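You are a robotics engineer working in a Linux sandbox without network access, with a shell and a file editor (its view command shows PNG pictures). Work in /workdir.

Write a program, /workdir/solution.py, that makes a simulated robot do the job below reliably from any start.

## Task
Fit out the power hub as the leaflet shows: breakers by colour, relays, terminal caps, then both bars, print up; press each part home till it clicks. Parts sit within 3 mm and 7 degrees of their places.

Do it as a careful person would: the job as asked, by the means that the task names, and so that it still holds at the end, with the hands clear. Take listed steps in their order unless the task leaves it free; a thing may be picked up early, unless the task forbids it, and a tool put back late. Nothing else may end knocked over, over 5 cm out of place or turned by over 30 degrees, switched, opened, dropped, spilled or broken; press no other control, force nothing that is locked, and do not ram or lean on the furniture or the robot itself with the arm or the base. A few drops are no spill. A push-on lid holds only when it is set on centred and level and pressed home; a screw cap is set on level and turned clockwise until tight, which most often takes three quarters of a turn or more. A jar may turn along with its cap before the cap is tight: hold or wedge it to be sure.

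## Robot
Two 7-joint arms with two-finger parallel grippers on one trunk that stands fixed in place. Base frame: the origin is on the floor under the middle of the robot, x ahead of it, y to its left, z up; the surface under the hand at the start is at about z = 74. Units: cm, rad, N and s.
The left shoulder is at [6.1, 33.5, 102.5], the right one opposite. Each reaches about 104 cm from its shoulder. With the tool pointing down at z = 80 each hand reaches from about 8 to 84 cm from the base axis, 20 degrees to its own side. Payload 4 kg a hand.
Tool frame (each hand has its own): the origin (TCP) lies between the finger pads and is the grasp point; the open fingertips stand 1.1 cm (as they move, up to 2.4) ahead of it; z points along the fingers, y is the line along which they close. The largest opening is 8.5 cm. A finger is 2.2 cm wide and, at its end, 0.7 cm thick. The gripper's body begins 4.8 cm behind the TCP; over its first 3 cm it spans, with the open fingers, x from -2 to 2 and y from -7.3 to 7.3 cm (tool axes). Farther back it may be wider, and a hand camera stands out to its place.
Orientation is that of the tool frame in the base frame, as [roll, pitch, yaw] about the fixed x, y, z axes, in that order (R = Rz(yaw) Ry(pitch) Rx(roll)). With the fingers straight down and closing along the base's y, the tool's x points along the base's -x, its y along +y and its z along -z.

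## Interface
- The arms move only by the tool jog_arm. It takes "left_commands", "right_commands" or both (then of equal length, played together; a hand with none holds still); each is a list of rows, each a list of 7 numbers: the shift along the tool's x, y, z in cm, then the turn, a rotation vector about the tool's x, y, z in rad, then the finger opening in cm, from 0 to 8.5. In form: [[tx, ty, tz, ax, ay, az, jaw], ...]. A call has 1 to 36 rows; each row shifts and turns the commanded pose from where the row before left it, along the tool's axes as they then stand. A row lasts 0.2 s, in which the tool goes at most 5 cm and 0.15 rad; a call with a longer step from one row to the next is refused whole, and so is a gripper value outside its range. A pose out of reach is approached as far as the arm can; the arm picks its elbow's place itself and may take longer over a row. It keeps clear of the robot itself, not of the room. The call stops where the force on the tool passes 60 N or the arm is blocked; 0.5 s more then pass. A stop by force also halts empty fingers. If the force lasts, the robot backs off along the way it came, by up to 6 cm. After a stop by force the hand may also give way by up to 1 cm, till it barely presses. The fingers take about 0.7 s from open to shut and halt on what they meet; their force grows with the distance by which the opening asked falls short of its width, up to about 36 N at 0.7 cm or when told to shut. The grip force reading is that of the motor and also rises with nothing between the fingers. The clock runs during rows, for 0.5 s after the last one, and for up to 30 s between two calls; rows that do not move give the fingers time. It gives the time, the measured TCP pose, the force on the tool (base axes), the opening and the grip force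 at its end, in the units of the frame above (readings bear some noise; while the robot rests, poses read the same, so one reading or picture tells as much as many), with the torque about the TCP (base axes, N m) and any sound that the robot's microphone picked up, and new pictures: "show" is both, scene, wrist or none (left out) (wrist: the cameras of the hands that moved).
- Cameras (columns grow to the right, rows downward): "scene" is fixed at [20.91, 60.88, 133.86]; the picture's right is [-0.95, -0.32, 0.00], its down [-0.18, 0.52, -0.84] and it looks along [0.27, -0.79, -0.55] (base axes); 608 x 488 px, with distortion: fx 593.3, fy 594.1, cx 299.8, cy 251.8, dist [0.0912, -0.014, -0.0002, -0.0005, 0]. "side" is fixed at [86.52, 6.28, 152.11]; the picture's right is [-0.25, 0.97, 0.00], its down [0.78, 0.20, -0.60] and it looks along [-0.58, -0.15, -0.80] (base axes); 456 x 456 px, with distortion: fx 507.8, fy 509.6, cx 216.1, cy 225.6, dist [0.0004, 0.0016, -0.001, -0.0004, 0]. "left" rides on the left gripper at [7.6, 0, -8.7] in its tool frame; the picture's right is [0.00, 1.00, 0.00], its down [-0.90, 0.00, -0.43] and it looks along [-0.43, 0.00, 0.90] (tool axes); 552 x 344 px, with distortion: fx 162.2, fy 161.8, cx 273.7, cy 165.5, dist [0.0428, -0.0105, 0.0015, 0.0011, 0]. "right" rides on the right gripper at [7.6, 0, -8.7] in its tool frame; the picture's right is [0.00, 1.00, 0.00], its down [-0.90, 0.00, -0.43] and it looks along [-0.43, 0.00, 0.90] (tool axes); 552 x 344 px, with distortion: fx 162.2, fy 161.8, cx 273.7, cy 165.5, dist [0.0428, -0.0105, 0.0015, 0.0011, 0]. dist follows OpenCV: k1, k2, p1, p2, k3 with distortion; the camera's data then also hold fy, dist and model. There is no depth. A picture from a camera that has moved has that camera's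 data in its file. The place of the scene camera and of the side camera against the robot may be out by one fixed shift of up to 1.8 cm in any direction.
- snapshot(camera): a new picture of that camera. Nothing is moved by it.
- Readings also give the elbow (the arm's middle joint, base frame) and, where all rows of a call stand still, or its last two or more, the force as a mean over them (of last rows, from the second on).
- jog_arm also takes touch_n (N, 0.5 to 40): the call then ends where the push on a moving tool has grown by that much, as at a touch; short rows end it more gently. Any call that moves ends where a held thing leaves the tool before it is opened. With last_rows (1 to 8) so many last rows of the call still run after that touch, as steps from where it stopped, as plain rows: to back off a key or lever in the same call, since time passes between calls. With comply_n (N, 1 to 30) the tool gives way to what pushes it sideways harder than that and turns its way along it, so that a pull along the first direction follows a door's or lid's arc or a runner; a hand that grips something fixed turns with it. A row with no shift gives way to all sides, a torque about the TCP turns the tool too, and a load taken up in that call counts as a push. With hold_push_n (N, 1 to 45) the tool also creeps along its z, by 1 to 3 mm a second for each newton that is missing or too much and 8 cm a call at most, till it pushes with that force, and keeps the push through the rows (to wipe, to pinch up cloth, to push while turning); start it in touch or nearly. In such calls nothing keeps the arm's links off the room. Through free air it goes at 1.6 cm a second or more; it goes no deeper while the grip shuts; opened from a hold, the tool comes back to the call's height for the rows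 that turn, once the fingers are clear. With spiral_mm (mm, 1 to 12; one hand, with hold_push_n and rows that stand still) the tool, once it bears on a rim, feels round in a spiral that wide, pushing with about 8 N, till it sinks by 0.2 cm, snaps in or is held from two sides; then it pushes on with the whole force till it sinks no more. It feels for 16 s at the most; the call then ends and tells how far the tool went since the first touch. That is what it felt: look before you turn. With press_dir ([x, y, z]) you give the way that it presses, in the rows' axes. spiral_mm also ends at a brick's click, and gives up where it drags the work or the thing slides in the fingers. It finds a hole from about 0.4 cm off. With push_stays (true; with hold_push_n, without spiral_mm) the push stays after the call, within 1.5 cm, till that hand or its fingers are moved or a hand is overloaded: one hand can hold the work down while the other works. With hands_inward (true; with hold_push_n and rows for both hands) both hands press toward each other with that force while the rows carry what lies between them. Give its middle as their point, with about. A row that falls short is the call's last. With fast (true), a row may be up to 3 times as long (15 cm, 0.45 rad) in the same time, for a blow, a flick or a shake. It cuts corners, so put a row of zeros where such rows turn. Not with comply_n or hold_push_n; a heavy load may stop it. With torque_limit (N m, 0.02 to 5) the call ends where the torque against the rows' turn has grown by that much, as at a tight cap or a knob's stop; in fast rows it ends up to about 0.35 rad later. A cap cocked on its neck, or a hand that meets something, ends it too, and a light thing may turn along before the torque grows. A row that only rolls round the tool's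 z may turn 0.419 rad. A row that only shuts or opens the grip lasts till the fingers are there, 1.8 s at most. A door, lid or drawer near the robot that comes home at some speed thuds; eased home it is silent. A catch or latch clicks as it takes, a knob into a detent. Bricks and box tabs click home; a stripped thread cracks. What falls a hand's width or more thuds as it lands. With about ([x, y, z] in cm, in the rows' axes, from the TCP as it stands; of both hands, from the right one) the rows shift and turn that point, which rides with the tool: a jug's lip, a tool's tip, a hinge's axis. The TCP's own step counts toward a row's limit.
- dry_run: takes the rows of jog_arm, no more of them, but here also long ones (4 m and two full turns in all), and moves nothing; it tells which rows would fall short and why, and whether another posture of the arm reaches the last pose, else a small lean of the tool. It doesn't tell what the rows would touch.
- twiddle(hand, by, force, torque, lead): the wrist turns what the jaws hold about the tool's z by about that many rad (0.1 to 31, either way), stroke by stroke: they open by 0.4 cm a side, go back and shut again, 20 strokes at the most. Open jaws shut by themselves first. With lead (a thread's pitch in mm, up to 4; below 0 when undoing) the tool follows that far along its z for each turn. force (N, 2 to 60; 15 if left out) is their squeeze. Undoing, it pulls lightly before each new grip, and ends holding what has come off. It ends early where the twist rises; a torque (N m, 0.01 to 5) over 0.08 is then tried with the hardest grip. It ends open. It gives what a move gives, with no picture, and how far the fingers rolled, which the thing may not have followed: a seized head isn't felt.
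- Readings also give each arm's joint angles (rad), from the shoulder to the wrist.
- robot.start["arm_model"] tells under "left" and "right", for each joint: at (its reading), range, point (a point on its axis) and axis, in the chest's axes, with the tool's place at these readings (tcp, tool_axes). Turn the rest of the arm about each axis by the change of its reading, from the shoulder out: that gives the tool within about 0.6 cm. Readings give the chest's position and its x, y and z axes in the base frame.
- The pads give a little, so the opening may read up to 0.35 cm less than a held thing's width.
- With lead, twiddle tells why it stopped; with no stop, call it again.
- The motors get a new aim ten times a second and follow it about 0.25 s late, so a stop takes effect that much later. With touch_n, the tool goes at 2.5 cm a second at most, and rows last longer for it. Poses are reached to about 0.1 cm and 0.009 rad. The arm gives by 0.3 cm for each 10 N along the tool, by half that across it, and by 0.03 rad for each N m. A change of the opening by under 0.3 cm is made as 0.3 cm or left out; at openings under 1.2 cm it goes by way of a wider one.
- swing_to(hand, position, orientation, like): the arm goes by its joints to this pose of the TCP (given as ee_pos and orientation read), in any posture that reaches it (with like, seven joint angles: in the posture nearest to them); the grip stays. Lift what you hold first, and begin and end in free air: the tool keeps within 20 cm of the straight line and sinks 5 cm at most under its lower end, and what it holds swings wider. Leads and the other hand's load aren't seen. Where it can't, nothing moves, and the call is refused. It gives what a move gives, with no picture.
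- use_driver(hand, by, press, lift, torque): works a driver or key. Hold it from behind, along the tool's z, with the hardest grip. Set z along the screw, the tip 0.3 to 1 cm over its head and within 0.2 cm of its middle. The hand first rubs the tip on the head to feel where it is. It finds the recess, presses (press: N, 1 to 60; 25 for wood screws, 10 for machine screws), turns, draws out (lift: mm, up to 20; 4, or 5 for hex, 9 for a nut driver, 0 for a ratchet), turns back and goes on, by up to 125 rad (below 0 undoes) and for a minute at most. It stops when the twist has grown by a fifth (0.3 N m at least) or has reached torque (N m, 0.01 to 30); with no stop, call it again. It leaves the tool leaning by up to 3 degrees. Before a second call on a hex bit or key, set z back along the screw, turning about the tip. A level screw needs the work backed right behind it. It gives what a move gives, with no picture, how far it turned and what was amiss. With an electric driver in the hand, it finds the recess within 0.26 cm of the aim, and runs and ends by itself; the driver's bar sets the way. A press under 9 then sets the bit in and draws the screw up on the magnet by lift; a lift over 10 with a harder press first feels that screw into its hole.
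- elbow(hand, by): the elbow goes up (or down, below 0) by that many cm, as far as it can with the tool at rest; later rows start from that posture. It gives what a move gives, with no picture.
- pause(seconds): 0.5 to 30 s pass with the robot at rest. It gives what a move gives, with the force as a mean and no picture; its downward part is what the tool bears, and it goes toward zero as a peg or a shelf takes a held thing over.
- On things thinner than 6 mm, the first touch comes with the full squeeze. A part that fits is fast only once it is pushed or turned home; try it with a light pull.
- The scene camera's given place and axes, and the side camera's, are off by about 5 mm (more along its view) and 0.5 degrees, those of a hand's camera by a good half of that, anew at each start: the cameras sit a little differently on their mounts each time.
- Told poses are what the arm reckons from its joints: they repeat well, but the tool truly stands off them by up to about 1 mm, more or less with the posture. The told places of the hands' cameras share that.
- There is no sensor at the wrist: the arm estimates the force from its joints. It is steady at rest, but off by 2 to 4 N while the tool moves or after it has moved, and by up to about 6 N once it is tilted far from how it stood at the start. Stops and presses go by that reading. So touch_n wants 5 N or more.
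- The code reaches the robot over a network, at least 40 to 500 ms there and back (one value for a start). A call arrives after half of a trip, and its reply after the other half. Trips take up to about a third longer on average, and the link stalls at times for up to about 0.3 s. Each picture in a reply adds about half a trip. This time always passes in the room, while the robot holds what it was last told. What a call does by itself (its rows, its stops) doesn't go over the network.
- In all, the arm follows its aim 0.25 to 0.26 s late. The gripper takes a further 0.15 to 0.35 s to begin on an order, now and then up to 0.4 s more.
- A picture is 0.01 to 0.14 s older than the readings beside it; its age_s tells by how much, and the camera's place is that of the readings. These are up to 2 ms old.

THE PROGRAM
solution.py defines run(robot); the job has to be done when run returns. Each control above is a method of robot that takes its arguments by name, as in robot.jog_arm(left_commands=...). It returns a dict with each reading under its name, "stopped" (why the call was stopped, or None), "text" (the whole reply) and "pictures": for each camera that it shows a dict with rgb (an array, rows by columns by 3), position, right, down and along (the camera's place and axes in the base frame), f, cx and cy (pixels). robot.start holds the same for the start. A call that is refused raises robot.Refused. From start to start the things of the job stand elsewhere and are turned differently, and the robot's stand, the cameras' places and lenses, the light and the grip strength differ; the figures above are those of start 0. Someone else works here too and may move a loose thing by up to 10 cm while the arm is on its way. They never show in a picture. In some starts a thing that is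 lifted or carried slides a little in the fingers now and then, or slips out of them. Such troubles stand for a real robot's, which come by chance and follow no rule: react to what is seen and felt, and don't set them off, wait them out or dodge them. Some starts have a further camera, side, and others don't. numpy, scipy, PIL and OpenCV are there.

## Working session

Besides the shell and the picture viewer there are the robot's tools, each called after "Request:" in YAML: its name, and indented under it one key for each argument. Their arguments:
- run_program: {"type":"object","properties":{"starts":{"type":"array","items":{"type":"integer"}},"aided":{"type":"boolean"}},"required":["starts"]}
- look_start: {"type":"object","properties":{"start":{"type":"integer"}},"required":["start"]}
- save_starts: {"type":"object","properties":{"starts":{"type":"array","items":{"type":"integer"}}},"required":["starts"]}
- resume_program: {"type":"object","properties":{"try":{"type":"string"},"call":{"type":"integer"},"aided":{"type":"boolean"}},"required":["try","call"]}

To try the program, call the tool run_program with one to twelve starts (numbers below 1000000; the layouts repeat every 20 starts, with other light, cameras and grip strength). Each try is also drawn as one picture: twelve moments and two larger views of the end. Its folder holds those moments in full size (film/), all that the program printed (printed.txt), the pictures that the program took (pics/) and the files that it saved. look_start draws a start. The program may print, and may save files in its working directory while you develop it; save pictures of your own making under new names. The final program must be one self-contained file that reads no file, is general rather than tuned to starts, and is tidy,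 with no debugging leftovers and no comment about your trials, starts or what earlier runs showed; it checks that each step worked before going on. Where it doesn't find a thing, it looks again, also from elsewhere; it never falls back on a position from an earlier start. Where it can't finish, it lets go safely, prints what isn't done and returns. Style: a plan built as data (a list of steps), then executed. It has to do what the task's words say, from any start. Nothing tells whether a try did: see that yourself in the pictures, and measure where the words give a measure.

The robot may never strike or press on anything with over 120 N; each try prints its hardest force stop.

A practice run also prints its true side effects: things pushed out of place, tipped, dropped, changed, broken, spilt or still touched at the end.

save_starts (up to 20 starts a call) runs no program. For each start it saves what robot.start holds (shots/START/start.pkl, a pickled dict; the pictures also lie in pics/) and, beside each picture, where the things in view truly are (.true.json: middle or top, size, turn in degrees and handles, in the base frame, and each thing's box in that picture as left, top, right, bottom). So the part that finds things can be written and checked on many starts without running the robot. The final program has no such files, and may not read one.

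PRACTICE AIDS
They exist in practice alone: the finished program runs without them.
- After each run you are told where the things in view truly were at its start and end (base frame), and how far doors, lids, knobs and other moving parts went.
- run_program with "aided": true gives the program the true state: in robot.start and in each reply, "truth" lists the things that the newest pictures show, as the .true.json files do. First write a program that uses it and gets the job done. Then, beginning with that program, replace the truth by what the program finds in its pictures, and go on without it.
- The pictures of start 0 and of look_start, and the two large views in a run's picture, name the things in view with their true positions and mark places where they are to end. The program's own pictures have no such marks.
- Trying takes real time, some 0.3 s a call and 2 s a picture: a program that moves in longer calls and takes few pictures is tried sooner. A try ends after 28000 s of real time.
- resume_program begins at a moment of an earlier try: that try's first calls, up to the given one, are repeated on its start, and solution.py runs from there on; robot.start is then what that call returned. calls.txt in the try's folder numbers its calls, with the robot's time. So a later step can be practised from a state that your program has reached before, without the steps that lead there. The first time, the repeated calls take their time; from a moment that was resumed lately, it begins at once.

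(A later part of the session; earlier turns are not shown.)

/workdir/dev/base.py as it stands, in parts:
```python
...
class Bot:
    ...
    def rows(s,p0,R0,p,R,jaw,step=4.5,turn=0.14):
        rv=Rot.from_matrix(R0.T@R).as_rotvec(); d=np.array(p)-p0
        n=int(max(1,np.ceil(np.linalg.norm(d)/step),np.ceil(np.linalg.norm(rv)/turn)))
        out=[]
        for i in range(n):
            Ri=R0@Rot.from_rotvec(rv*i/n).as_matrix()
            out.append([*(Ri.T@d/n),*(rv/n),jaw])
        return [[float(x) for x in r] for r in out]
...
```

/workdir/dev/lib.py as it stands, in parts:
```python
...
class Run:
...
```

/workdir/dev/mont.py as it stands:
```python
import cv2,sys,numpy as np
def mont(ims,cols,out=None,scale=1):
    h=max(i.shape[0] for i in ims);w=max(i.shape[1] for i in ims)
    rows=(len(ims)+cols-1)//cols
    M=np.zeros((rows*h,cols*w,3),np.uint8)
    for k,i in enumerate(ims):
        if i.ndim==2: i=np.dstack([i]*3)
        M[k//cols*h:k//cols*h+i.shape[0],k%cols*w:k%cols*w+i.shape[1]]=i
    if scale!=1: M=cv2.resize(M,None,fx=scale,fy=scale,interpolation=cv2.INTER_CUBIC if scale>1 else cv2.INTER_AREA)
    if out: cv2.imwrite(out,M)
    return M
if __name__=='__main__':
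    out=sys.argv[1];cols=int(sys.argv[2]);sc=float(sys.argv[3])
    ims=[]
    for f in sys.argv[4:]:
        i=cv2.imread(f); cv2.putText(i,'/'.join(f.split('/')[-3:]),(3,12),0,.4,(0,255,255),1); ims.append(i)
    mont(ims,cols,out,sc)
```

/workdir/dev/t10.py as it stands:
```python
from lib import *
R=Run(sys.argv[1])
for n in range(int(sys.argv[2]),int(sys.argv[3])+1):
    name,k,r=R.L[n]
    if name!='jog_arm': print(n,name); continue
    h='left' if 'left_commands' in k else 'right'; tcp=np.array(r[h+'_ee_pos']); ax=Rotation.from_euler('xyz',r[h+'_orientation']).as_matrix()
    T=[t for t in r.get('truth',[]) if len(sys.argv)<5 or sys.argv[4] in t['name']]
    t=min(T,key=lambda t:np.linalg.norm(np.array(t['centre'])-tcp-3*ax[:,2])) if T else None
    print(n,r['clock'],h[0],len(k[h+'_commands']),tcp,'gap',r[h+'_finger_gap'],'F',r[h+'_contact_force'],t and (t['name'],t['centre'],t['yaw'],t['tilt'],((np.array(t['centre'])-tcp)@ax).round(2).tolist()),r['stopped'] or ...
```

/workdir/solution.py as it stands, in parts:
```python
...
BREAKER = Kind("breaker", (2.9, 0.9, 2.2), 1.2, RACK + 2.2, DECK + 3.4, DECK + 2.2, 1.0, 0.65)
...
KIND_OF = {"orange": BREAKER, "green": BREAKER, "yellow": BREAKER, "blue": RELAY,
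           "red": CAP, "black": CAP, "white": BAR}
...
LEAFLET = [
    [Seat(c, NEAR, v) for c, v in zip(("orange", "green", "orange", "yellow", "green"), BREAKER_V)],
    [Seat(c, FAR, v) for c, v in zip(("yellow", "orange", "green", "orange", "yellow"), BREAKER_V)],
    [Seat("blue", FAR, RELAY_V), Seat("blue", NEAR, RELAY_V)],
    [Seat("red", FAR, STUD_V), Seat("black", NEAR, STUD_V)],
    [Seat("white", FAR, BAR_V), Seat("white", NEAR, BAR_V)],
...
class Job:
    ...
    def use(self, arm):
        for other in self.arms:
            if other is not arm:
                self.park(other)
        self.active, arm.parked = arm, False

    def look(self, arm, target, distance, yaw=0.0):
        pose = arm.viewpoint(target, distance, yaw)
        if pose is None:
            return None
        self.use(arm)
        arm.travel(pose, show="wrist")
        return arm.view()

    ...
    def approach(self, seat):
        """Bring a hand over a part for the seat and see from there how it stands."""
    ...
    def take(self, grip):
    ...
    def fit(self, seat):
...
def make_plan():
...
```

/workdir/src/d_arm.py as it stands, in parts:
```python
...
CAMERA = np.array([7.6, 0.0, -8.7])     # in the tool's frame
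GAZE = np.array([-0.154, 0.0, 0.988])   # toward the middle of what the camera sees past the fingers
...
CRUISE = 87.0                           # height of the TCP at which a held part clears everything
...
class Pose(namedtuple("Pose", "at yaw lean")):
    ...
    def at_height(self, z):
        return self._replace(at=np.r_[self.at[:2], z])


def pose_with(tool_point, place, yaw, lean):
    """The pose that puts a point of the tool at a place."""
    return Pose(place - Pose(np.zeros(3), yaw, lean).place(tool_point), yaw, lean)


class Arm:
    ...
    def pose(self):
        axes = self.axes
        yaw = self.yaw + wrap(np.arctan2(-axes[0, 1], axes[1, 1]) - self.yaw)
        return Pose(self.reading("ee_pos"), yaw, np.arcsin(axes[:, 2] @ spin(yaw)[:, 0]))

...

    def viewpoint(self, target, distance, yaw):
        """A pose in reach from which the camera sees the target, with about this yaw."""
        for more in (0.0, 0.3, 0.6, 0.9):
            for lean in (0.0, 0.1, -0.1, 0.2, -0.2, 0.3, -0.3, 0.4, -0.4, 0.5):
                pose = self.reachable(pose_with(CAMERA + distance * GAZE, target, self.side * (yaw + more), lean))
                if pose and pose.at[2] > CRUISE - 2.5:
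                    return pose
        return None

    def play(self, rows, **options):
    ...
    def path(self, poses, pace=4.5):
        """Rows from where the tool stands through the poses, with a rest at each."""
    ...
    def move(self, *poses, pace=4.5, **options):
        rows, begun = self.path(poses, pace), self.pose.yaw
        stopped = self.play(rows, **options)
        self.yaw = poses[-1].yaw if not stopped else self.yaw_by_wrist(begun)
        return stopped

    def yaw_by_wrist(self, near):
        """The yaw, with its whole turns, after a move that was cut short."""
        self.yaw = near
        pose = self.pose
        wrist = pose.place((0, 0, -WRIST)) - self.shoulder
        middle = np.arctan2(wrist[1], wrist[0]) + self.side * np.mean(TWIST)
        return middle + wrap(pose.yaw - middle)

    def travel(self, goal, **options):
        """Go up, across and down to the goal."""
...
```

View /workdir/runs/012_start10/film.png

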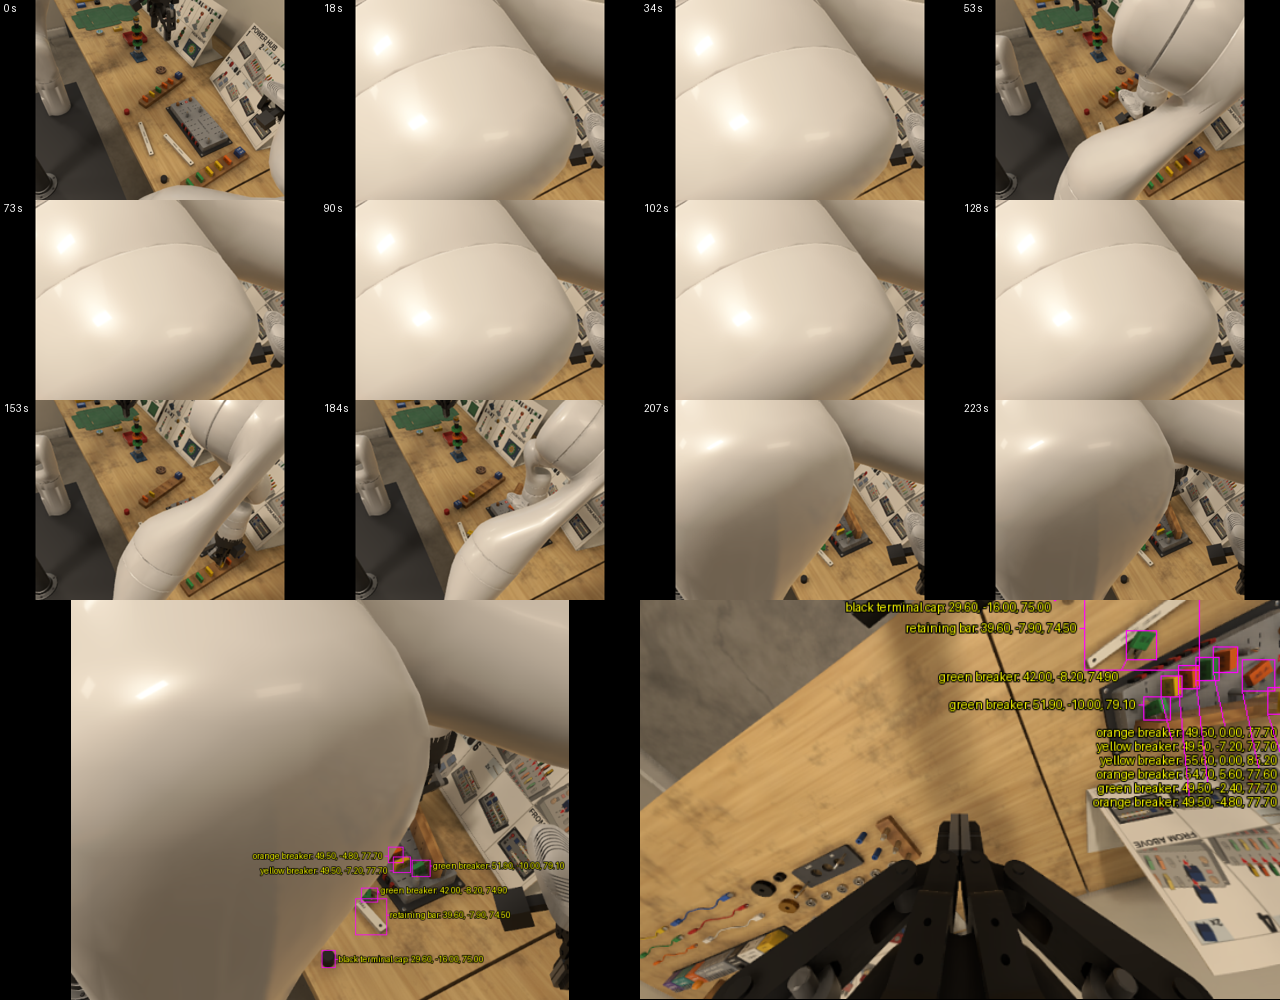

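```bash
cd /workdir/dev; sed -n 30,36p ../runs/012_start10/log.txt | cut -c1-200; python3 t10.py ../runs/012_start10 75 82 | cut -c1-220; echo; sed -n 70,90p ../runs/012_start19/log.txt | cut -c1-160; python3 t10.py ../runs/012_start19 175 184 relay| cut -c1-220; echo;  python3 t10.py ../runs/012_start12 169 175 relay| cut -c1-220; echo; python3 t10.py ../runs/011_start17 146 152 | cut -c1-220; sed -n 60,66p ../runs/011_start17/log.txt | cut -c1-200
```

```text
  held 0.82 shift [-0.05  0.01  0.01] turn [ 0.     0.001 -0.004] marks 11/11 [0.05 0.01] -0.001
  lead (0, 0) aim 0.65 depth 0.63 off [ 0.02 -0.01] F [-2.04  0.6  -0.76]
  press 0.09/6 0.02/15 ['snap']  lean -0.00
== Seat(colour='green', u=-3.0, v=-8.6)
  look right 0.80 moved [-0.06 -0.    0.  ] -5.5 at [ 35.62 -21.98  77.  ] yaw 91.6
  grip gap 0.93 off [-0.06  0.02 -0.06] F [-0.95  0.12  0.08] lean -0.0 yaw -1.54>-0.00 cost 5.0
    MOVED 81 relay [57.2, -20.4, 76.8] 4.0 tilt 5 tcp [ 35.61 -21.94  81.5 ]
75 171.6 r 16 [ 35.56 -21.93  84.05] gap 1.88 F [-0.2, 0.7, 0.0] ('green breaker', [35.6, -22.0, 76.4], 5.0, 0, [-0.04, 0.04, 7.65])  
76 172.9 r 2 [ 35.69 -22.01  81.99] gap 1.88 F [-0.6, 1.0, 1.0] ('green breaker', [35.6, -22.0, 76.4], 5.0, 0, [0.01, -0.1, 5.59])  
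77 174.7 r 6 [ 35.69 -21.93  79.55] gap 1.88 F [-1.0, 0.9, 0.5] ('green breaker', [35.6, -22.0, 76.4], 5.0, 0, [-0.07, -0.1, 3.15])  
78 175.7 r 2 [ 35.69 -21.93  79.56] gap 1.88 F [-1.0, 1.0, 0.5] ('green breaker', [35.6, -22.0, 76.4], 5.0, 0, [-0.07, -0.1, 3.16])  
79 176.7 r 2 [ 35.55 -21.97  79.44] gap 1.88 F [-1.2, 0.3, 0.1] ('green breaker', [35.6, -22.0, 76.4], 5.0, 0, [-0.03, 0.04, 3.04])  
80 178.2 r 2 [ 35.56 -21.96  79.44] gap 0.93 F [-0.7, 0.2, 0.0] ('green breaker', [35.6, -21.9, 76.4], 2.0, 0, [0.06, 0.04, 3.04])  
81 179.6 r 4 [ 35.61 -21.94  81.5 ] gap 0.93 F [-1.2, 0.7, -1.7] ('green breaker', [35.6, -21.9, 78.4], 2.0, 0, [0.04, -0.0, 3.1])  
82 183.8 r 18 [49.73 -9.52 83.17] gap 0.99 F [2.7, 0.2, 2.0] ('green breaker', [52.0, -9.8, 80.8], 82.0, 64, [-2.24, -0.28, 2.39])  

  press 0.06/6 0.04/12 -0.03/20 ['snap']  lean 0.00
== Seat(colour='blue', u=3.0, v=6.2)
  look left 0.76 moved [-0.07 -0.08  0.  ] -2.8 at [65.33 22.81 77.15] yaw 65.3
  grip gap 2.6 off [0.05 0.03 0.07] F [-0.44 -0.4   0.47] lean -0.0 yaw 2.71>1.57 cost 0.9
    SLID 177 relay [0.03 0.11 0.38] tilt 1 yaw -90.0
  held 0.36 shift [0.17 0.   0.  ] turn [ 0.     0.003 -0.001] marks 7/7 [ 0.02 -0.04] -0.001
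  lead (0, 0) aim 0.65 depth -0.04 off [ 0.1  -0.04] F [-2.07  0.38  9.92]
  lead (0, 0) aim 1.10 depth 0.35 off [ 0.06 -0.05] F [-2.11  0.67 11.62]
  lead (0, 0) aim 1.55 depth 0.37 off [ 0.06 -0.05] F [-3.62  1.35 16.36]
  lead (0, 0) aim 2.00 depth 0.41 off [ 0.08 -0.04] F [-5.79  2.32 22.04]
  lead (0, 0.14) aim 0.65 depth -0.01 off [ 0.09 -0.16] F [-2.68 -1.42 11.65]
  lead (0, 0.14) aim 1.10 depth 0.01 off [ 0.09 -0.16] F [-5.44 -0.03 18.53]
  lead (0, -0.14) aim 0.65 depth -0.01 off [0.06 0.12] F [-3.42  1.85 11.86]
  lead (0, -0.14) aim 1.10 depth 0.39 off [0.05 0.11] F [-3.79  2.49 13.65]
  lead (0, -0.14) aim 1.55 depth 0.40 off [0.05 0.11] F [-5.64  3.43 19.44]
  lead (0, -0.14) aim 2.00 depth 0.46 off [0.05 0.11] F [-7.64  3.88 24.71]
  lead (0.22, 0) aim 0.65 depth -0.06 off [-0.08 -0.04] F [-3.1   2.27 11.02]
  lead (0.22, 0) aim 1.10 depth -0.01 off [-0.1  -0.04] F [-4.83  3.14 16.74]
  lead (-0.22, 0) aim 0.65 depth 0.09 off [ 0.18 -0.04] F [-0.44  0.12  8.75]
  lead (-0.22, 0) aim 1.10 depth 0.37 off [ 0.22 -0.03] F [-1.07  0.77 12.39]
  lead (-0.22, 0) aim 1.55 depth 0.40 off [ 0.22 -0.04] F [-2.36  2.05 17.89]
175 361.1 l 2 [65.38 22.84 79.87] gap 2.6 F [-0.5, -0.3, 0.7] ('relay', [65.4, 22.9, 76.6], -25.0, 0, [-0.0, -0.07, 3.27])  
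176 362.6 l 4 [65.38 22.79 81.8 ] gap 2.6 F [0.9, 0.5, -0.5] ('relay', [65.4, 22.8, 78.5], -25.0, 0, [0.02, -0.02, 3.3])  
177 366.2 l 15 [65.34 10.23 83.25] gap 2.6 F [-0.9, -0.7, 0.1] ('relay', [65.3, 10.2, 79.6], -90.0, 1, [0.03, 0.04, 3.65])  
178 367.4 l 2 [65.5  10.24 82.75] gap 2.6 F [-0.4, 0.3, 1.6] ('relay', [65.5, 10.3, 79.2], -90.0, 1, [-0.03, -0.01, 3.55])  
179 369.4 l 7 [65.56 10.18 82.41] gap 2.6 F [-2.1, 0.4, 10.0] ('relay', [65.5, 10.2, 78.8], -90.0, 1, [-0.0, 0.05, 3.61])  
180 371.1 l 5 [65.52 10.17 82.02] gap 2.6 F [-1.8, 0.5, 11.1] ('relay', [65.5, 10.2, 78.4], -90.0, 1, [-0.01, 0.01, 3.62])  
181 372.7 l 5 [65.52 10.17 82.  ] gap 2.6 F [-3.6, 1.4, 16.5] ('relay', [65.5, 10.2, 78.4], -90.0, 1, [-0.01, 0.01, 3.6])  
182 374.4 l 5 [65.54 10.18 81.96] gap 2.6 F [-5.8, 2.3, 22.2] ('relay', [65.5, 10.2, 78.4], -90.0, 1, [0.0, 0.03, 3.56])  
183 376.0 l 5 [65.44 10.17 82.19] gap 2.6 F [2.2, -1.4, -7.2] ('relay', [65.5, 10.2, 78.6], -90.0, 1, [-0.01, -0.08, 3.59])  
184 377.1 l 2 [65.5  10.37 83.14] gap 2.6 F [0.6, 0.4, 0.7] ('relay', [65.5, 10.4, 79.6], -90.0, 1, [0.01, 0.02, 3.54])  

169 346.6 l 6 [58.92 16.93 79.83] gap 3.6 F [-3.2, -1.9, -1.0] ('relay', [58.8, 16.7, 76.5], 2.0, 0, [0.14, -0.23, 3.33])  
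170 347.6 l 2 [58.86 16.77 79.81] gap 3.6 F [-2.7, -1.9, 0.2] ('relay', [58.8, 16.7, 76.5], 2.0, 0, [0.07, -0.07, 3.31])  
171 349.2 l 2 [58.86 16.78 79.8 ] gap 2.6 F [-3.5, -2.6, 1.6] ('relay', [58.8, 16.8, 76.6], 4.0, 0, [0.07, 0.02, 3.2])  
172 350.6 l 4 [58.84 16.8  81.86] gap 2.6 F [-1.1, -1.7, -4.7] ('relay', [58.8, 16.8, 78.6], 4.0, 0, [0.05, 0.01, 3.26])  
173 352.1 l 18 [59.01 15.69 87.  ] gap 0.0 F [-1.3, -0.9, -1.3] ('relay', [49.5, 25.7, 75.8], 151.0, 86, [7.87, 11.31, 11.24]) stopped in row 4 (left hand): the held thing left the tool; the commanded pose is now the mea
174 snapshot
175 353.3 l 2 [59.   15.69 87.  ] gap 1.48 F [-1.2, -1.0, -1.4] ('relay', [49.9, 25.1, 75.3], 152.0, 90, [7.55, 10.65, 11.74])  

146 320.2 r 3 [70.31 -9.82 83.25] gap 0.0 F [0.4, 1.7, -2.1] ('green breaker', [70.5, -9.8, 77.7], 90.0, 0, [-0.18, 0.04, 5.55])  
147 324.4 r 17 [ 67.16 -25.97  83.95] gap 1.89 F [-0.1, 0.9, -3.2] ('orange breaker', [67.0, -25.9, 76.4], -1.0, 0, [0.07, -0.16, 7.55])  
148 325.8 r 2 [ 66.79 -25.93  82.03] gap 1.89 F [0.0, 1.2, -1.4] ('orange breaker', [67.0, -25.9, 76.4], -1.0, 0, [0.03, 0.19, 5.63])  
149 327.7 r 6 [ 66.72 -25.87  79.49] gap 1.89 F [1.1, 1.2, -0.5] ('orange breaker', [67.0, -25.9, 76.4], -1.0, 0, [-0.02, 0.28, 3.09])  
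150 329.4 r 2 [ 66.74 -25.89  79.5 ] gap 0.89 F [1.1, 0.2, -0.5] ('orange breaker', [66.7, -25.8, 76.4], -3.0, 1, [0.07, -0.04, 3.1])  
151 330.9 r 4 [ 66.7  -25.89  81.55] gap 0.89 F [-0.7, 1.3, -2.7] ('orange breaker', [66.7, -25.8, 78.5], -3.0, 1, [0.07, 0.01, 3.05])  
152 335.5 r 19 [ 70.39 -12.25  82.87] gap 0.89 F [-0.6, -0.7, -2.4] ('orange breaker', [70.4, -12.3, 79.8], 89.0, 2, [-0.0, -0.03, 3.07])  
  lead (0, 0) aim 0.65 depth 0.61 off [0.01 0.04] F [-1.06  0.12 -2.37]
  press 0.06/3 0.04/9 -0.05/16 ['snap']  lean 0.00
== Seat(colour='orange', u=3.0, v=-6.2)
  look right 0.90 moved [-0.33  0.07  0.  ] -1.7 at [ 66.76 -25.91  77.  ] yaw 86.5
    MOVED 150 relay [72.3, -26.0, 76.5] -1.0 tilt 0 tcp [ 66.74 -25.89  79.5 ]
  grip gap 0.89 off [-0.02  0.02 -0.  ] F [ 0.87  0.53 -0.6 ] lean -0.0 yaw -1.63>-0.00 cost 2.5
    MOVED 151 yellow breaker [62.7, -25.8, 76.4] -1.0 tilt 0 tcp [ 66.7  -25.89  81.55]
```

```bash
cd /workdir/dev; cat > t12.py <<'E'
from lib import *
# after each lift: how far did neighbours in the rack move, and in-hand motion during carry
for d in sorted(glob.glob('../runs/01[0-9]_*')):
    if len(sys.argv)>1 and not any(a in d for a in sys.argv[1:]): continue
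    R=Run(d); out=[]; k=0
    for n,(name,kk,r) in R.L.items():
        if name!='jog_arm' or n+2 not in R.L: continue
        h='left' if 'left_commands' in kk else 'right'; rows=kk[h+'_commands']
        if len(rows)==2 and rows[0][6]==0 and r[h+'_finger_gap']>.5 and np.abs(np.array(rows)[:,:6]).max()==0:
            k+=1; r1=R.L[n+1][2]; r2=R.L[n+2][2]
            if 'truth' not in r1 or 'truth' not in r2: continue
            def rel(r):
                tcp=np.array(r[h+'_ee_pos']); ax=Rotation.from_euler('xyz',r[h+'_orientation']).as_matrix()
                T=[t for t in r['truth'] if t['name']==nm] if nm else r['truth']
                t=min(T,key=lambda t:np.linalg.norm(np.array(t['centre'])-tcp-3*ax[:,2])-3*('bar' in t['name'] and abs(r[h+'_finger_gap']-1.7)<.3)); return t,(np.array(t['centre'])-tcp)@ax
            nm=None; t0,a0=rel(r); nm=t0['name']; t1,a1=rel(r1); t2,a2=rel(r2)
            mv=[]
            for t in r1['truth']:
                if t is t1: continue
                c=min([np.array(t['centre'])-x['centre'] for x in r['truth'] if x['name']==t['name']] or [np.zeros(3)],key=np.linalg.norm)
                if .12<np.linalg.norm(c)<3: mv.append(c.round(1).tolist())
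            if mv: out.append(f'#{k} n{n} {nm} NB {max(mv,key=np.linalg.norm)}')
            if np.abs(a2-a0).max()>.22 or abs(t2['tilt']-t0['tilt'])>3: out.append(f'#{k} n{n} {nm} slide lift{(a1-a0).round(2).tolist()} carry{(a2-a1).round(2).tolist()} tilt {t2["tilt"]}')
    print(d[8:],k,*out,sep='\n   ' if out else ' ')
E
python3 t12.py
```

```text
010_start1
   16
   #9 n144 orange breaker slide lift[-0.01, -0.01, 0.02] carry[-0.06, 0.03, 0.25] tilt 0
010_start15 16
010_start16 0
010_start2 11
010_start3
   16
   #9 n137 orange breaker NB [-0.1, 0.0, 0.1]
   #10 n152 yellow breaker NB [0.1, 0.0, 0.1]
010_start9 0
011_start13
   16
   #8 n123 green breaker NB [-0.1, 0.0, 0.1]
011_start16
   16
   #2 n39 green breaker slide lift[0.07, -0.08, -0.05] carry[0.05, -0.02, 0.32] tilt 1
   #5 n101 green breaker NB [-0.1, 0.0, 0.1]
011_start17
   16
   #2 n36 green breaker NB [-0.1, 0.0, 0.1]
   #9 n150 orange breaker NB [-0.1, 0.0, 0.1]
   #14 n236 black terminal cap slide lift[-0.04, -0.04, 0.01] carry[0.12, 0.07, -0.27] tilt 1
011_start18
   16
   #1 n22 orange breaker NB [-0.1, -0.1, 0.0]
011_start4
   8
   #1 n22 orange breaker slide lift[-0.06, -0.05, -0.02] carry[6.34, 6.09, 8.97] tilt 109
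   #3 n50 green breaker slide lift[-0.07, -0.03, -0.0] carry[9.42, 0.95, 7.95] tilt 139
011_start5 16
011_start8
   16
   #7 n115 orange breaker NB [-0.1, 0.0, 0.1]
011_start9
   16
   #1 n22 orange breaker NB [-0.1, 0.0, 0.1]
   #10 n156 yellow breaker NB [-0.1, 0.0, 0.1]
012_start0
   16
   #9 n142 orange breaker NB [-0.1, 0.0, 0.1]
012_start10
   6
   #5 n80 green breaker NB [0.1, 0.0, 1.7]
   #5 n80 green breaker slide lift[-0.02, -0.04, 0.06] carry[-2.29, -0.28, -0.71] tilt 64
012_start11
   16
   #10 n155 yellow breaker NB [0.1, 0.0, 0.1]
012_start12
   11
   #1 n22 orange breaker NB [0.0, 0.1, 0.1]
   #3 n49 orange breaker NB [-0.1, 0.0, 0.1]
   #3 n49 orange breaker slide lift[0.02, 0.02, 0.03] carry[0.07, -0.01, 0.25] tilt 0
   #6 n97 yellow breaker NB [0.0, -0.1, 0.1]
   #7 n111 orange breaker NB [-0.1, -0.1, 0.0]
   #11 n171 relay slide lift[-0.02, -0.01, 0.06] carry[7.82, 11.3, 7.98] tilt 86
012_start14
   16
   #5 n84 green breaker NB [-0.2, 0.0, 0.1]
   #7 n113 orange breaker NB [-0.1, 0.0, 0.1]
012_start19
   11
   #5 n80 green breaker slide lift[0.02, 0.03, -0.09] carry[-0.02, 0.01, 0.42] tilt 1
   #7 n109 orange breaker slide lift[-0.05, 0.0, -0.0] carry[0.01, 0.06, 0.48] tilt 1
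   #11 n175 relay slide lift[0.02, 0.05, 0.03] carry[0.01, 0.06, 0.35] tilt 1
012_start2
   16
   #4 n70 yellow breaker NB [-0.1, 0.0, 0.1]
012_start21 16
012_start24
   16
   #5 n82 green breaker NB [0.1, 0.0, 0.1]
   #7 n111 orange breaker NB [-0.1, 0.0, 0.1]
   #9 n140 orange breaker NB [-0.1, 0.0, 0.1]
012_start44
   16
   #11 n166 relay slide lift[-0.01, 0.03, 0.08] carry[0.0, -0.06, 0.17] tilt 1
012_start6
   16
   #9 n148 orange breaker slide lift[-0.03, 0.02, -0.04] carry[0.09, 0.22, 0.07] tilt 1
012_start7 16
```

```bash
cd /workdir; cp -r src dev/src_v1; python3 - <<'E'
import re
p='src/d_arm.py'; s=open(p).read()
s=s.replace('''    def viewpoint(self, target, distance, yaw):''','''    def viewpoint(self, target, distance, yaw, gaze=GAZE):''')
s=s.replace("pose_with(CAMERA + distance * GAZE, target,","pose_with(CAMERA + distance * np.array(gaze), target,")
open(p,'w').write(s)
E
cat > dev/collect.py <<'E'

def _run(robot):
    job = Job(robot); rng = np.random.default_rng(int(abs(robot.start['left_ee_pos'][0]) * 1000))
    for name, action, args in make_plan()[:6]: action(job, *args)
    a = job.arms[0]
    r = robot.dry_run(left_commands=[[0, 0, 5, 0, 0, 0, 2], [0, 0, 0, 0, 0.9, 0, 2], [0, 0, 100, 0, 0, 0, 2]]); print('DRY', r)
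    r = robot.dry_run(left_commands=[[0, 0, 5, 0, 0, 0, 2]]); print('DRY', r)
    seats = [s for g in LEAFLET for s in g]; dropped = []; index = []
    for seat in seats:
        try:
            if KIND_OF[seat.colour] is BREAKER and rng.random() < 0.55:
                job.fit(seat); continue
            grip = job.approach(seat); arm = grip.arm
            job.take(grip)
            before = robot.last['truth']
            here, goal = arm.pose, grip.put
            rows = arm.path([here.at_height(CRUISE), goal.at_height(CRUISE)])
            k = rng.integers(1, len(rows))
            rows = rows[:max(k - 1, 1)] + [r[:6] + [grip.width + 1.2] for r in rows[max(k - 1, 1):k + 2]]
            arm.play(rows); arm.jaw = 0.0; arm.yaw = arm.yaw_by_wrist(here.yaw)
            robot.pause(seconds=2.5)
            arm.move(arm.pose.at_height(92), show='both')
            after = robot.last['truth']
            nm = {'blue': 'relay', 'white': 'retaining bar'}.get(seat.colour, seat.colour)
            new = [t for t in after if t['name'].startswith(nm)]
            t = max(new, key=lambda t: min([np.linalg.norm(np.subtract(t['centre'], b['centre'])) for b in before if b['name'] == t['name']] or [99]))
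            print('DROP', t, 'from', here.at.round(1), k, len(rows))
            target = np.array(t['centre'])
            if target[2] < 73: continue
            ns = []
            for arm in sorted(job.arms, key=lambda arm: -arm.side * target[1]):
                poses = [arm.viewpoint(target, 93.4 - target[2], 0.0, g) for g in ((-0.45, 0, 1), (-0.15, 0.8, 1), (0.25, 0, 1), (-0.15, -0.8, 1))]
                poses = [p for p in poses if p]
                if len(poses) >= 3:
                    job.use(arm); arm.jaw = 0.0
                    for p in poses: arm.travel(p, show='wrist'); ns.append(robot.n)
                    job.look(arm, target + np.r_[rng.uniform(-8, 8, 2), 0], 27); ns.append(robot.n)
                    break
            index.append(dict(colour=seat.colour, truth=t, calls=ns, fitted=[tuple(s) for s in job.fitted], loose=[tuple(x.part) for x in job.loose if x.worth > 0.5], racks=[tuple(b) for b in job.racks]))
        except Trouble as e:
            print('Could not', seat, e)
            arm = job.active; arm.jaw = 3.5; arm.move(arm.pose.at_height(90))
    _pickle.dump(index, open('index.pkl', 'wb'))
    print('The hub', len(index))
E
cat > dev/build.py <<'E'
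import glob,sys
src=''.join(open(f).read() for f in sorted(glob.glob('/workdir/src/[a-z]_*.py')))
if sys.argv[1]=='final': src=''.join(l for l in src.splitlines(True) if not l.rstrip().endswith('#dev'))
else:
    src+=open('/workdir/dev/harness.py').read()
    for extra in sys.argv[2:]: src+=open(f'/workdir/dev/{extra}.py').read()
compile(src,'s','exec'); open('/workdir/solution.py','w').write(src); print(len(src.splitlines()),'lines')
E
python3 dev/build.py dev collect
```

```text
1217 lines
```

Request:
run_program:
  starts: [101,103,106,108,111,113,116,118]
  aided: true

```text
start 101: the program ran to its end; ended at 234 s after 111 calls; force stops 0; side effects: none; picture: runs/013_start101/film.png
truly, at the start (base frame, cm): relay middle [56.0, 19.3, 76.5], turned -24.0 degrees; relay middle [55.9, -19.2, 76.5], turned 7.0 degrees; orange breaker middle [47.3, 23.2, 76.4], turned -24.0 degrees; green breaker middle [38.4, -21.2, 76.4], turned 7.0 degrees; orange breaker middle [36.3, 28.1, 76.4], turned -24.0 degrees; yellow breaker middle [46.3, -20.3, 76.4], turned 7.0 degrees; green breaker middle [34.4, -21.7, 76.4], turned 7.0 degrees; yellow breaker middle [40.0, 26.5, 76.4], turned -24.0 degrees; orange breaker middle [50.3, -19.9, 76.4], turned 7.0 degrees; green breaker middle [43.6, 24.8, 76.4], turned -24.0 degrees; orange breaker middle [50.9, 21.6, 76.4], turned -24.0 degrees; yellow breaker middle [42.4, -20.8, 76.4], turned 7.0 degrees; black terminal cap middle [30.1, -5.8, 75.0], turned 31.0 degrees; retaining bar middle [35.2, 0.1, 74.5], turned -98.0 degrees; red terminal cap middle [29.6, 1.0, 75.0], turned -83.0 degrees; retaining bar middle [42.2, -1.3, 74.5], turned -85.0 degrees
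truly, at the end (base frame, cm): 
Traceback (most recent call last):
ValueError: max() iterable argument is empty
 calls 111 clock 233.7

start 103: the program ran to its end; ended at 546 s after 256 calls; force stops 0; side effects: none; picture: runs/013_start103/film.png
truly, at the start (base frame, cm): relay middle [53.0, 24.3, 76.5], turned -5.0 degrees; relay middle [53.1, -15.8, 76.5], turned 5.0 degrees; orange breaker middle [43.4, 25.2, 76.4], turned -5.0 degrees; green breaker middle [35.5, -17.4, 76.4], turned 5.0 degrees; orange breaker middle [31.5, 26.3, 76.4], turned -5.0 degrees; yellow breaker middle [43.5, -16.7, 76.4], turned 5.0 degrees; green breaker middle [31.6, -17.8, 76.4], turned 5.0 degrees; yellow breaker middle [35.4, 26.0, 76.4], turned -5.0 degrees; orange breaker middle [47.5, -16.3, 76.4], turned 5.0 degrees; green breaker middle [39.4, 25.6, 76.4], turned -5.0 degrees; orange breaker middle [47.4, 24.9, 76.4], turned -5.0 degrees; yellow breaker middle [39.5, -17.1, 76.4], turned 5.0 degrees; black terminal cap middle [29.2, -3.5, 75.0], turned 176.0 degrees; retaining bar middle [33.5, -1.5, 74.5], turned -94.0 degrees; red terminal cap middle [37.2, 15.0, 75.0], turned -2.0 degrees; retaining bar middle [40.9, 1.4, 74.5], turned -79.0 degrees
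truly, at the end (base frame, cm): relay middle [55.8, 19.7, 75.3], turned 97.0 degrees; relay middle [45.2, -11.9, 75.8], turned -35.0 degrees; orange breaker middle [49.5, 0.2, 77.7], turned -90.0 degrees; green breaker middle [49.5, -4.6, 77.7], turned 90.0 degrees; orange breaker middle [49.5, 5.0, 77.7], turned -90.0 degrees; yellow breaker middle [55.5, -4.6, 77.9], turned 89.0 degrees; green breaker middle [32.7, -17.6, 76.3], turned 123.0 degrees; yellow breaker middle [39.0, 10.6, 75.0], turned -57.0 degrees; orange breaker middle [53.1, -3.7, 77.8], turned 157.0 degrees; green breaker middle [49.5, 2.6, 77.7], turned -90.0 degrees; orange breaker middle [55.5, 2.6, 77.7], turned -90.0 degrees; yellow breaker middle [37.2, -10.7, 74.4], turned 27.0 degrees; black terminal cap middle [38.5, -0.4, 75.0], turned -9.0 degrees; retaining bar middle [40.6, -0.9, 75.5], turned -92.0 degrees; red terminal cap middle [51.5, 9.8, 78.3], turned 140.0 degrees; retaining bar middle [40.8, 1.4, 74.5], turned -78.0 degrees
  NO CLICK
Could not Seat(colour='white', u=-3.0, v=-3.8) the fingers closed to 0.0 cm instead of 1.6
The hub 9
 calls 256 clock 545.8

start 106: the program ran to its end; ended at 526 s after 242 calls; force stops 0; side effects: none; picture: runs/013_start106/film.png
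truly, at the start (base frame, cm): relay middle [65.0, 19.6, 76.5], turned -7.0 degrees; relay middle [65.7, -20.1, 76.5], turned 4.0 degrees; orange breaker middle [55.4, 20.8, 76.4], turned -7.0 degrees; green breaker middle [48.1, -21.2, 76.4], turned 4.0 degrees; orange breaker middle [43.5, 22.2, 76.4], turned -7.0 degrees; yellow breaker middle [56.1, -20.7, 76.4], turned 4.0 degrees; green breaker middle [44.1, -21.5, 76.4], turned 4.0 degrees; yellow breaker middle [47.5, 21.8, 76.4], turned -7.0 degrees; orange breaker middle [60.1, -20.5, 76.4], turned 4.0 degrees; green breaker middle [51.5, 21.3, 76.4], turned -7.0 degrees; orange breaker middle [59.4, 20.3, 76.4], turned -7.0 degrees; yellow breaker middle [52.1, -21.0, 76.4], turned 4.0 degrees; black terminal cap middle [41.3, -12.7, 75.0], turned 64.0 degrees; retaining bar middle [45.6, -4.7, 74.5], turned -87.0 degrees; red terminal cap middle [39.7, -7.0, 75.0], turned 61.0 degrees; retaining bar middle [52.0, 0.2, 74.5], turned -93.0 degrees
truly, at the end (base frame, cm): relay middle [65.0, 19.7, 76.6], turned -5.0 degrees; relay middle [62.3, 4.1, 78.9], turned -167.0 degrees; orange breaker middle [65.5, -7.2, 77.7], turned -90.0 degrees; green breaker middle [53.7, -11.0, 74.4], turned 86.0 degrees; orange breaker middle [65.5, -2.4, 77.7], turned -90.0 degrees; yellow breaker middle [59.5, -7.2, 77.7], turned 90.0 degrees; green breaker middle [59.5, -9.6, 77.7], turned 90.0 degrees; yellow breaker middle [49.7, 2.9, 74.4], turned -90.0 degrees; orange breaker middle [59.5, -4.8, 77.7], turned 90.0 degrees; green breaker middle [59.5, -2.4, 77.7], turned -90.0 degrees; orange breaker middle [65.7, 4.3, 77.6], turned -104.0 degrees; yellow breaker middle [65.5, -9.6, 77.7], turned 90.0 degrees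; black terminal cap middle [48.1, -0.4, 75.0], turned 140.0 degrees; retaining bar middle [72.4, -4.7, 74.5], turned -96.0 degrees; red terminal cap middle [39.7, -6.9, 75.0], turned 63.0 degrees; retaining bar middle [51.9, 0.8, 74.5], turned -94.0 degrees
Could not Seat(colour='white', u=-3.0, v=-3.8) the fingers met something on the way down
The hub 8
 calls 242 clock 525.9

start 108: the program ran to its end; ended at 630 s after 264 calls; force stops 0; side effects: none; picture: runs/013_start108/film.png
truly, at the start (base frame, cm): relay middle [67.5, 24.9, 76.5], turned 11.0 degrees; relay middle [70.9, -21.2, 76.5], turned 4.0 degrees; orange breaker middle [58.0, 23.1, 76.4], turned 11.0 degrees; green breaker middle [53.4, -22.5, 76.4], turned 4.0 degrees; orange breaker middle [46.3, 20.7, 76.4], turned 11.0 degrees; yellow breaker middle [61.4, -21.9, 76.4], turned 4.0 degrees; green breaker middle [49.4, -22.8, 76.4], turned 4.0 degrees; yellow breaker middle [50.2, 21.5, 76.4], turned 11.0 degrees; orange breaker middle [65.3, -21.6, 76.4], turned 4.0 degrees; green breaker middle [54.1, 22.3, 76.4], turned 11.0 degrees; orange breaker middle [62.0, 23.8, 76.4], turned 11.0 degrees; yellow breaker middle [57.4, -22.2, 76.4], turned 4.0 degrees; black terminal cap middle [54.7, -14.5, 75.0], turned -113.0 degrees; retaining bar middle [50.9, 0.4, 74.5], turned -92.0 degrees; red terminal cap middle [46.6, 6.0, 75.0], turned -19.0 degrees; retaining bar middle [56.0, -2.0, 74.5], turned -86.0 degrees
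truly, at the end (base frame, cm): relay middle [68.5, 18.7, 75.3], turned -91.0 degrees; relay middle [67.8, 0.5, 78.5], turned -42.0 degrees; orange breaker middle [64.5, 0.0, 77.7], turned -90.0 degrees; green breaker middle [53.4, -22.6, 76.4], turned 4.0 degrees; orange breaker middle [64.5, -4.8, 77.7], turned -90.0 degrees; yellow breaker middle [70.5, -9.6, 77.7], turned 90.0 degrees; green breaker middle [64.5, -9.6, 77.7], turned 90.0 degrees; yellow breaker middle [70.7, -5.2, 77.6], turned -156.0 degrees; orange breaker middle [66.6, -15.2, 74.9], turned 90.0 degrees; green breaker middle [64.5, -2.4, 77.7], turned -90.0 degrees; orange breaker middle [70.5, -2.4, 77.8], turned -89.0 degrees; yellow breaker middle [64.5, -7.2, 77.7], turned 90.0 degrees; black terminal cap middle [53.1, -4.1, 75.0], turned 123.0 degrees; retaining bar middle [64.0, -3.3, 79.9], turned -80.0 degrees; red terminal cap middle [57.1, -2.9, 75.3], turned -64.0 degrees; retaining bar middle [55.0, -2.0, 74.5], turned -89.0 degrees
  NO CLICK
Could not Seat(colour='white', u=-3.0, v=-3.8) the fingers met something on the way down
The hub 8
 calls 264 clock 629.9

start 111: the program ran to its end; ended at 532 s after 242 calls; force stops 0; side effects: hub cap red on the floor; picture: runs/013_start111/film.png
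truly, at the start (base frame, cm): relay middle [64.2, 24.2, 76.5], turned -5.0 degrees; relay middle [56.3, -18.6, 76.5], turned -3.0 degrees; orange breaker middle [54.7, 25.0, 76.4], turned -5.0 degrees; green breaker middle [38.7, -17.5, 76.4], turned -3.0 degrees; orange breaker middle [42.7, 26.0, 76.4], turned -5.0 degrees; yellow breaker middle [46.7, -18.0, 76.4], turned -3.0 degrees; green breaker middle [34.7, -17.3, 76.4], turned -3.0 degrees; yellow breaker middle [46.7, 25.7, 76.4], turned -5.0 degrees; orange breaker middle [50.7, -18.3, 76.4], turned -3.0 degrees; green breaker middle [50.7, 25.3, 76.4], turned -5.0 degrees; orange breaker middle [58.7, 24.7, 76.4], turned -5.0 degrees; yellow breaker middle [42.7, -17.8, 76.4], turned -3.0 degrees; black terminal cap middle [39.6, -9.3, 75.0], turned 130.0 degrees; retaining bar middle [35.6, 6.1, 74.5], turned -91.0 degrees; red terminal cap middle [43.7, 17.6, 75.0], turned 84.0 degrees; retaining bar middle [44.8, 0.4, 74.5], turned -90.0 degrees
truly, at the end (base frame, cm): relay middle [60.5, 10.2, 78.9], turned -90.0 degrees; relay middle [54.7, 9.5, 79.1], turned -89.0 degrees; orange breaker middle [54.5, 5.0, 77.7], turned -89.0 degrees; green breaker middle [47.6, -10.4, 74.4], turned -145.0 degrees; orange breaker middle [54.5, 0.2, 77.7], turned -89.0 degrees; yellow breaker middle [60.5, -4.6, 77.7], turned 90.0 degrees; green breaker middle [48.0, -12.4, 75.1], turned 98.0 degrees; yellow breaker middle [60.5, 5.0, 77.7], turned -90.0 degrees; orange breaker middle [39.0, -1.6, 74.4], turned -17.0 degrees; green breaker middle [50.7, 25.3, 76.4], turned -5.0 degrees; orange breaker middle [60.5, 2.6, 77.7], turned -90.0 degrees; yellow breaker middle [41.2, -17.6, 76.3], turned 10.0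 degrees; black terminal cap middle [39.9, -9.3, 75.0], turned 125.0 degrees; retaining bar middle [35.5, 6.1, 74.5], turned -89.0 degrees; red terminal cap middle [23.6, 38.1, 1.1], turned -16.0 degrees; retaining bar middle [43.5, 0.5, 74.5], turned -79.0 degrees
Could not Seat(colour='white', u=-3.0, v=-3.8) the fingers closed to 0.0 cm instead of 1.6
The hub 9
 calls 242 clock 532.3

start 113: the program ran to its end; ended at 489 s after 232 calls; force stops 0; side effects: none; picture: runs/013_start113/film.png
truly, at the start (base frame, cm): relay middle [57.8, 17.8, 76.5], turned -9.0 degrees; relay middle [56.3, -24.2, 76.5], turned 9.0 degrees; orange breaker middle [48.4, 19.3, 76.4], turned -9.0 degrees; green breaker middle [38.9, -26.9, 76.4], turned 9.0 degrees; orange breaker middle [36.5, 21.2, 76.4], turned -9.0 degrees; yellow breaker middle [46.8, -25.7, 76.4], turned 9.0 degrees; green breaker middle [34.9, -27.5, 76.4], turned 9.0 degrees; yellow breaker middle [40.5, 20.5, 76.4], turned -9.0 degrees; orange breaker middle [50.8, -25.1, 76.4], turned 9.0 degrees; green breaker middle [44.4, 19.9, 76.4], turned -9.0 degrees; orange breaker middle [52.3, 18.7, 76.4], turned -9.0 degrees; yellow breaker middle [42.9, -26.3, 76.4], turned 9.0 degrees; black terminal cap middle [28.8, -26.0, 75.0], turned -159.0 degrees; retaining bar middle [32.9, -9.0, 74.5], turned -100.0 degrees; red terminal cap middle [37.8, 5.9, 75.0], turned -152.0 degrees; retaining bar middle [40.3, -8.3, 74.5], turned -105.0 degrees
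truly, at the end (base frame, cm): relay middle [65.6, -7.5, 75.3], turned -21.0 degrees; relay middle [51.1, -1.2, 78.5], turned -100.0 degrees; orange breaker middle [49.5, -5.0, 77.7], turned -90.0 degrees; green breaker middle [49.5, -14.6, 77.7], turned 90.0 degrees; orange breaker middle [49.5, -9.8, 77.7], turned -91.0 degrees; yellow breaker middle [46.4, -25.9, 76.4], turned 9.0 degrees; green breaker middle [55.5, -9.8, 77.7], turned 90.0 degrees; yellow breaker middle [55.5, -5.0, 77.7], turned -90.0 degrees; orange breaker middle [55.5, -12.2, 77.7], turned 90.0 degrees; green breaker middle [49.5, -7.4, 77.7], turned -91.0 degrees; orange breaker middle [57.3, -15.4, 77.6], turned 102.0 degrees; yellow breaker middle [49.5, -12.2, 77.7], turned 90.0 degrees; black terminal cap middle [34.2, -20.1, 75.0], turned -160.0 degrees; retaining bar middle [36.4, -9.2, 74.5], turned -107.0 degrees; red terminal cap middle [37.9, 5.8, 75.0], turned -153.0 degrees; retaining bar middle [40.3, -8.3, 74.5], turned -105.0 degrees
Could not Seat(colour='black', u=-3.0, v=10.3) the black part isn't where it was
Could not Seat(colour='white', u=-3.0, v=-3.8) the fingers met something on the way down
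The hub 6
 calls 232 clock 489.3

start 116: the program ran to its end; ended at 573 s after 228 calls; force stops 0; side effects: none; picture: runs/013_start116/film.png
truly, at the start (base frame, cm): relay middle [79.4, 19.7, 76.5], turned 8.0 degrees; relay middle [71.1, -25.5, 76.5], turned -13.0 degrees; orange breaker middle [69.9, 18.4, 76.4], turned 8.0 degrees; green breaker middle [53.9, -21.6, 76.4], turned -13.0 degrees; orange breaker middle [58.0, 16.8, 76.4], turned 8.0 degrees; yellow breaker middle [61.7, -23.3, 76.4], turned -13.0 degrees; green breaker middle [50.0, -20.7, 76.4], turned -13.0 degrees; yellow breaker middle [62.0, 17.3, 76.4], turned 8.0 degrees; orange breaker middle [65.6, -24.2, 76.4], turned -13.0 degrees; green breaker middle [65.9, 17.9, 76.4], turned 8.0 degrees; orange breaker middle [73.8, 18.9, 76.4], turned 8.0 degrees; yellow breaker middle [57.8, -22.5, 76.4], turned -13.0 degrees; black terminal cap middle [48.4, -9.3, 75.0], turned 109.0 degrees; retaining bar middle [53.5, -6.6, 74.5], turned -98.0 degrees; red terminal cap middle [52.1, 6.7, 75.0], turned -17.0 degrees; retaining bar middle [61.1, -0.1, 74.5], turned -83.0 degrees
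truly, at the end (base frame, cm): relay middle [79.4, 19.7, 76.5], turned 8.0 degrees; relay middle [71.1, -5.3, 78.5], turned 43.0 degrees; orange breaker middle [67.6, 17.5, 76.3], turned 44.0 degrees; green breaker middle [61.6, -12.6, 74.4], turned 3.0 degrees; orange breaker middle [58.0, 16.8, 76.4], turned 8.0 degrees; yellow breaker middle [75.5, -14.6, 77.7], turned 90.0 degrees; green breaker middle [59.7, 2.3, 74.4], turned -172.0 degrees; yellow breaker middle [75.5, -5.0, 77.7], turned -90.0 degrees; orange breaker middle [66.8, -26.0, 76.3], turned 88.0 degrees; green breaker middle [69.5, -7.4, 77.7], turned -90.0 degrees; orange breaker middle [69.5, -9.8, 77.7], turned 90.0 degrees; yellow breaker middle [69.5, -12.2, 77.7], turned 90.0 degrees; black terminal cap middle [67.0, 8.8, 75.1], turned 58.0 degrees; retaining bar middle [52.9, -6.6, 74.5], turned -96.0 degrees; red terminal cap middle [52.1, 6.6, 75.0], turned -20.0 degrees; retaining bar middle [61.9, -4.3, 76.7], turned -16.0 degrees
Could not Seat(colour='orange', u=3.0, v=-1.4) the fingers closed to 0.0 cm instead of 0.9
Could not Seat(colour='blue', u=-3.0, v=6.2) no blue part can be gripped
The hub 9
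 calls 228 clock 572.3

start 118: the program ran to its end; ended at 607 s after 250 calls; force stops 0; side effects: none; picture: runs/013_start118/film.png
truly, at the start (base frame, cm): relay middle [67.3, 17.1, 76.5], turned 7.0 degrees; relay middle [69.5, -27.3, 76.5], turned 0.0 degrees; orange breaker middle [57.8, 16.0, 76.4], turned 7.0 degrees; green breaker middle [51.9, -27.3, 76.4], turned 0.0 degrees; orange breaker middle [45.9, 14.6, 76.4], turned 7.0 degrees; yellow breaker middle [59.9, -27.3, 76.4], turned 0.0 degrees; green breaker middle [47.9, -27.3, 76.4], turned 0.0 degrees; yellow breaker middle [49.9, 15.1, 76.4], turned 7.0 degrees; orange breaker middle [63.9, -27.3, 76.4], turned 0.0 degrees; green breaker middle [53.8, 15.5, 76.4], turned 7.0 degrees; orange breaker middle [61.8, 16.4, 76.4], turned 7.0 degrees; yellow breaker middle [55.9, -27.3, 76.4], turned 0.0 degrees; black terminal cap middle [41.0, -26.2, 75.0], turned -170.0 degrees; retaining bar middle [41.1, -6.9, 74.5], turned 104.0 degrees; red terminal cap middle [47.8, 3.7, 75.0], turned 137.0 degrees; retaining bar middle [51.3, -9.5, 74.5], turned -116.0 degrees
truly, at the end (base frame, cm): relay middle [71.7, 3.5, 75.3], turned -18.0 degrees; relay middle [71.2, -2.2, 75.3], turned -178.0 degrees; orange breaker middle [59.5, -5.0, 77.7], turned -90.0 degrees; green breaker middle [65.5, -9.8, 77.7], turned 90.0 degrees; orange breaker middle [62.5, -5.5, 77.6], turned -95.0 degrees; yellow breaker middle [65.5, -14.6, 77.7], turned 90.0 degrees; green breaker middle [55.6, -21.0, 74.7], turned 90.0 degrees; yellow breaker middle [65.5, -5.0, 77.7], turned -90.0 degrees; orange breaker middle [65.5, -12.2, 77.7], turned 90.0 degrees; green breaker middle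 [59.5, -7.4, 77.7], turned -90.0 degrees; orange breaker middle [59.5, -9.8, 77.7], turned -90.0 degrees; yellow breaker middle [54.2, -12.6, 74.8], turned 0.0 degrees; black terminal cap middle [41.8, -25.5, 75.1], turned 140.0 degrees; retaining bar middle [41.1, -6.9, 74.5], turned 104.0 degrees; red terminal cap middle [49.8, 11.0, 75.0], turned 32.0 degrees; retaining bar middle [49.3, -9.0, 74.5], turned -118.0 degrees
Could not Seat(colour='white', u=-3.0, v=-3.8) the white part can't be gripped
The hub 8
 calls 250 clock 606.4
```

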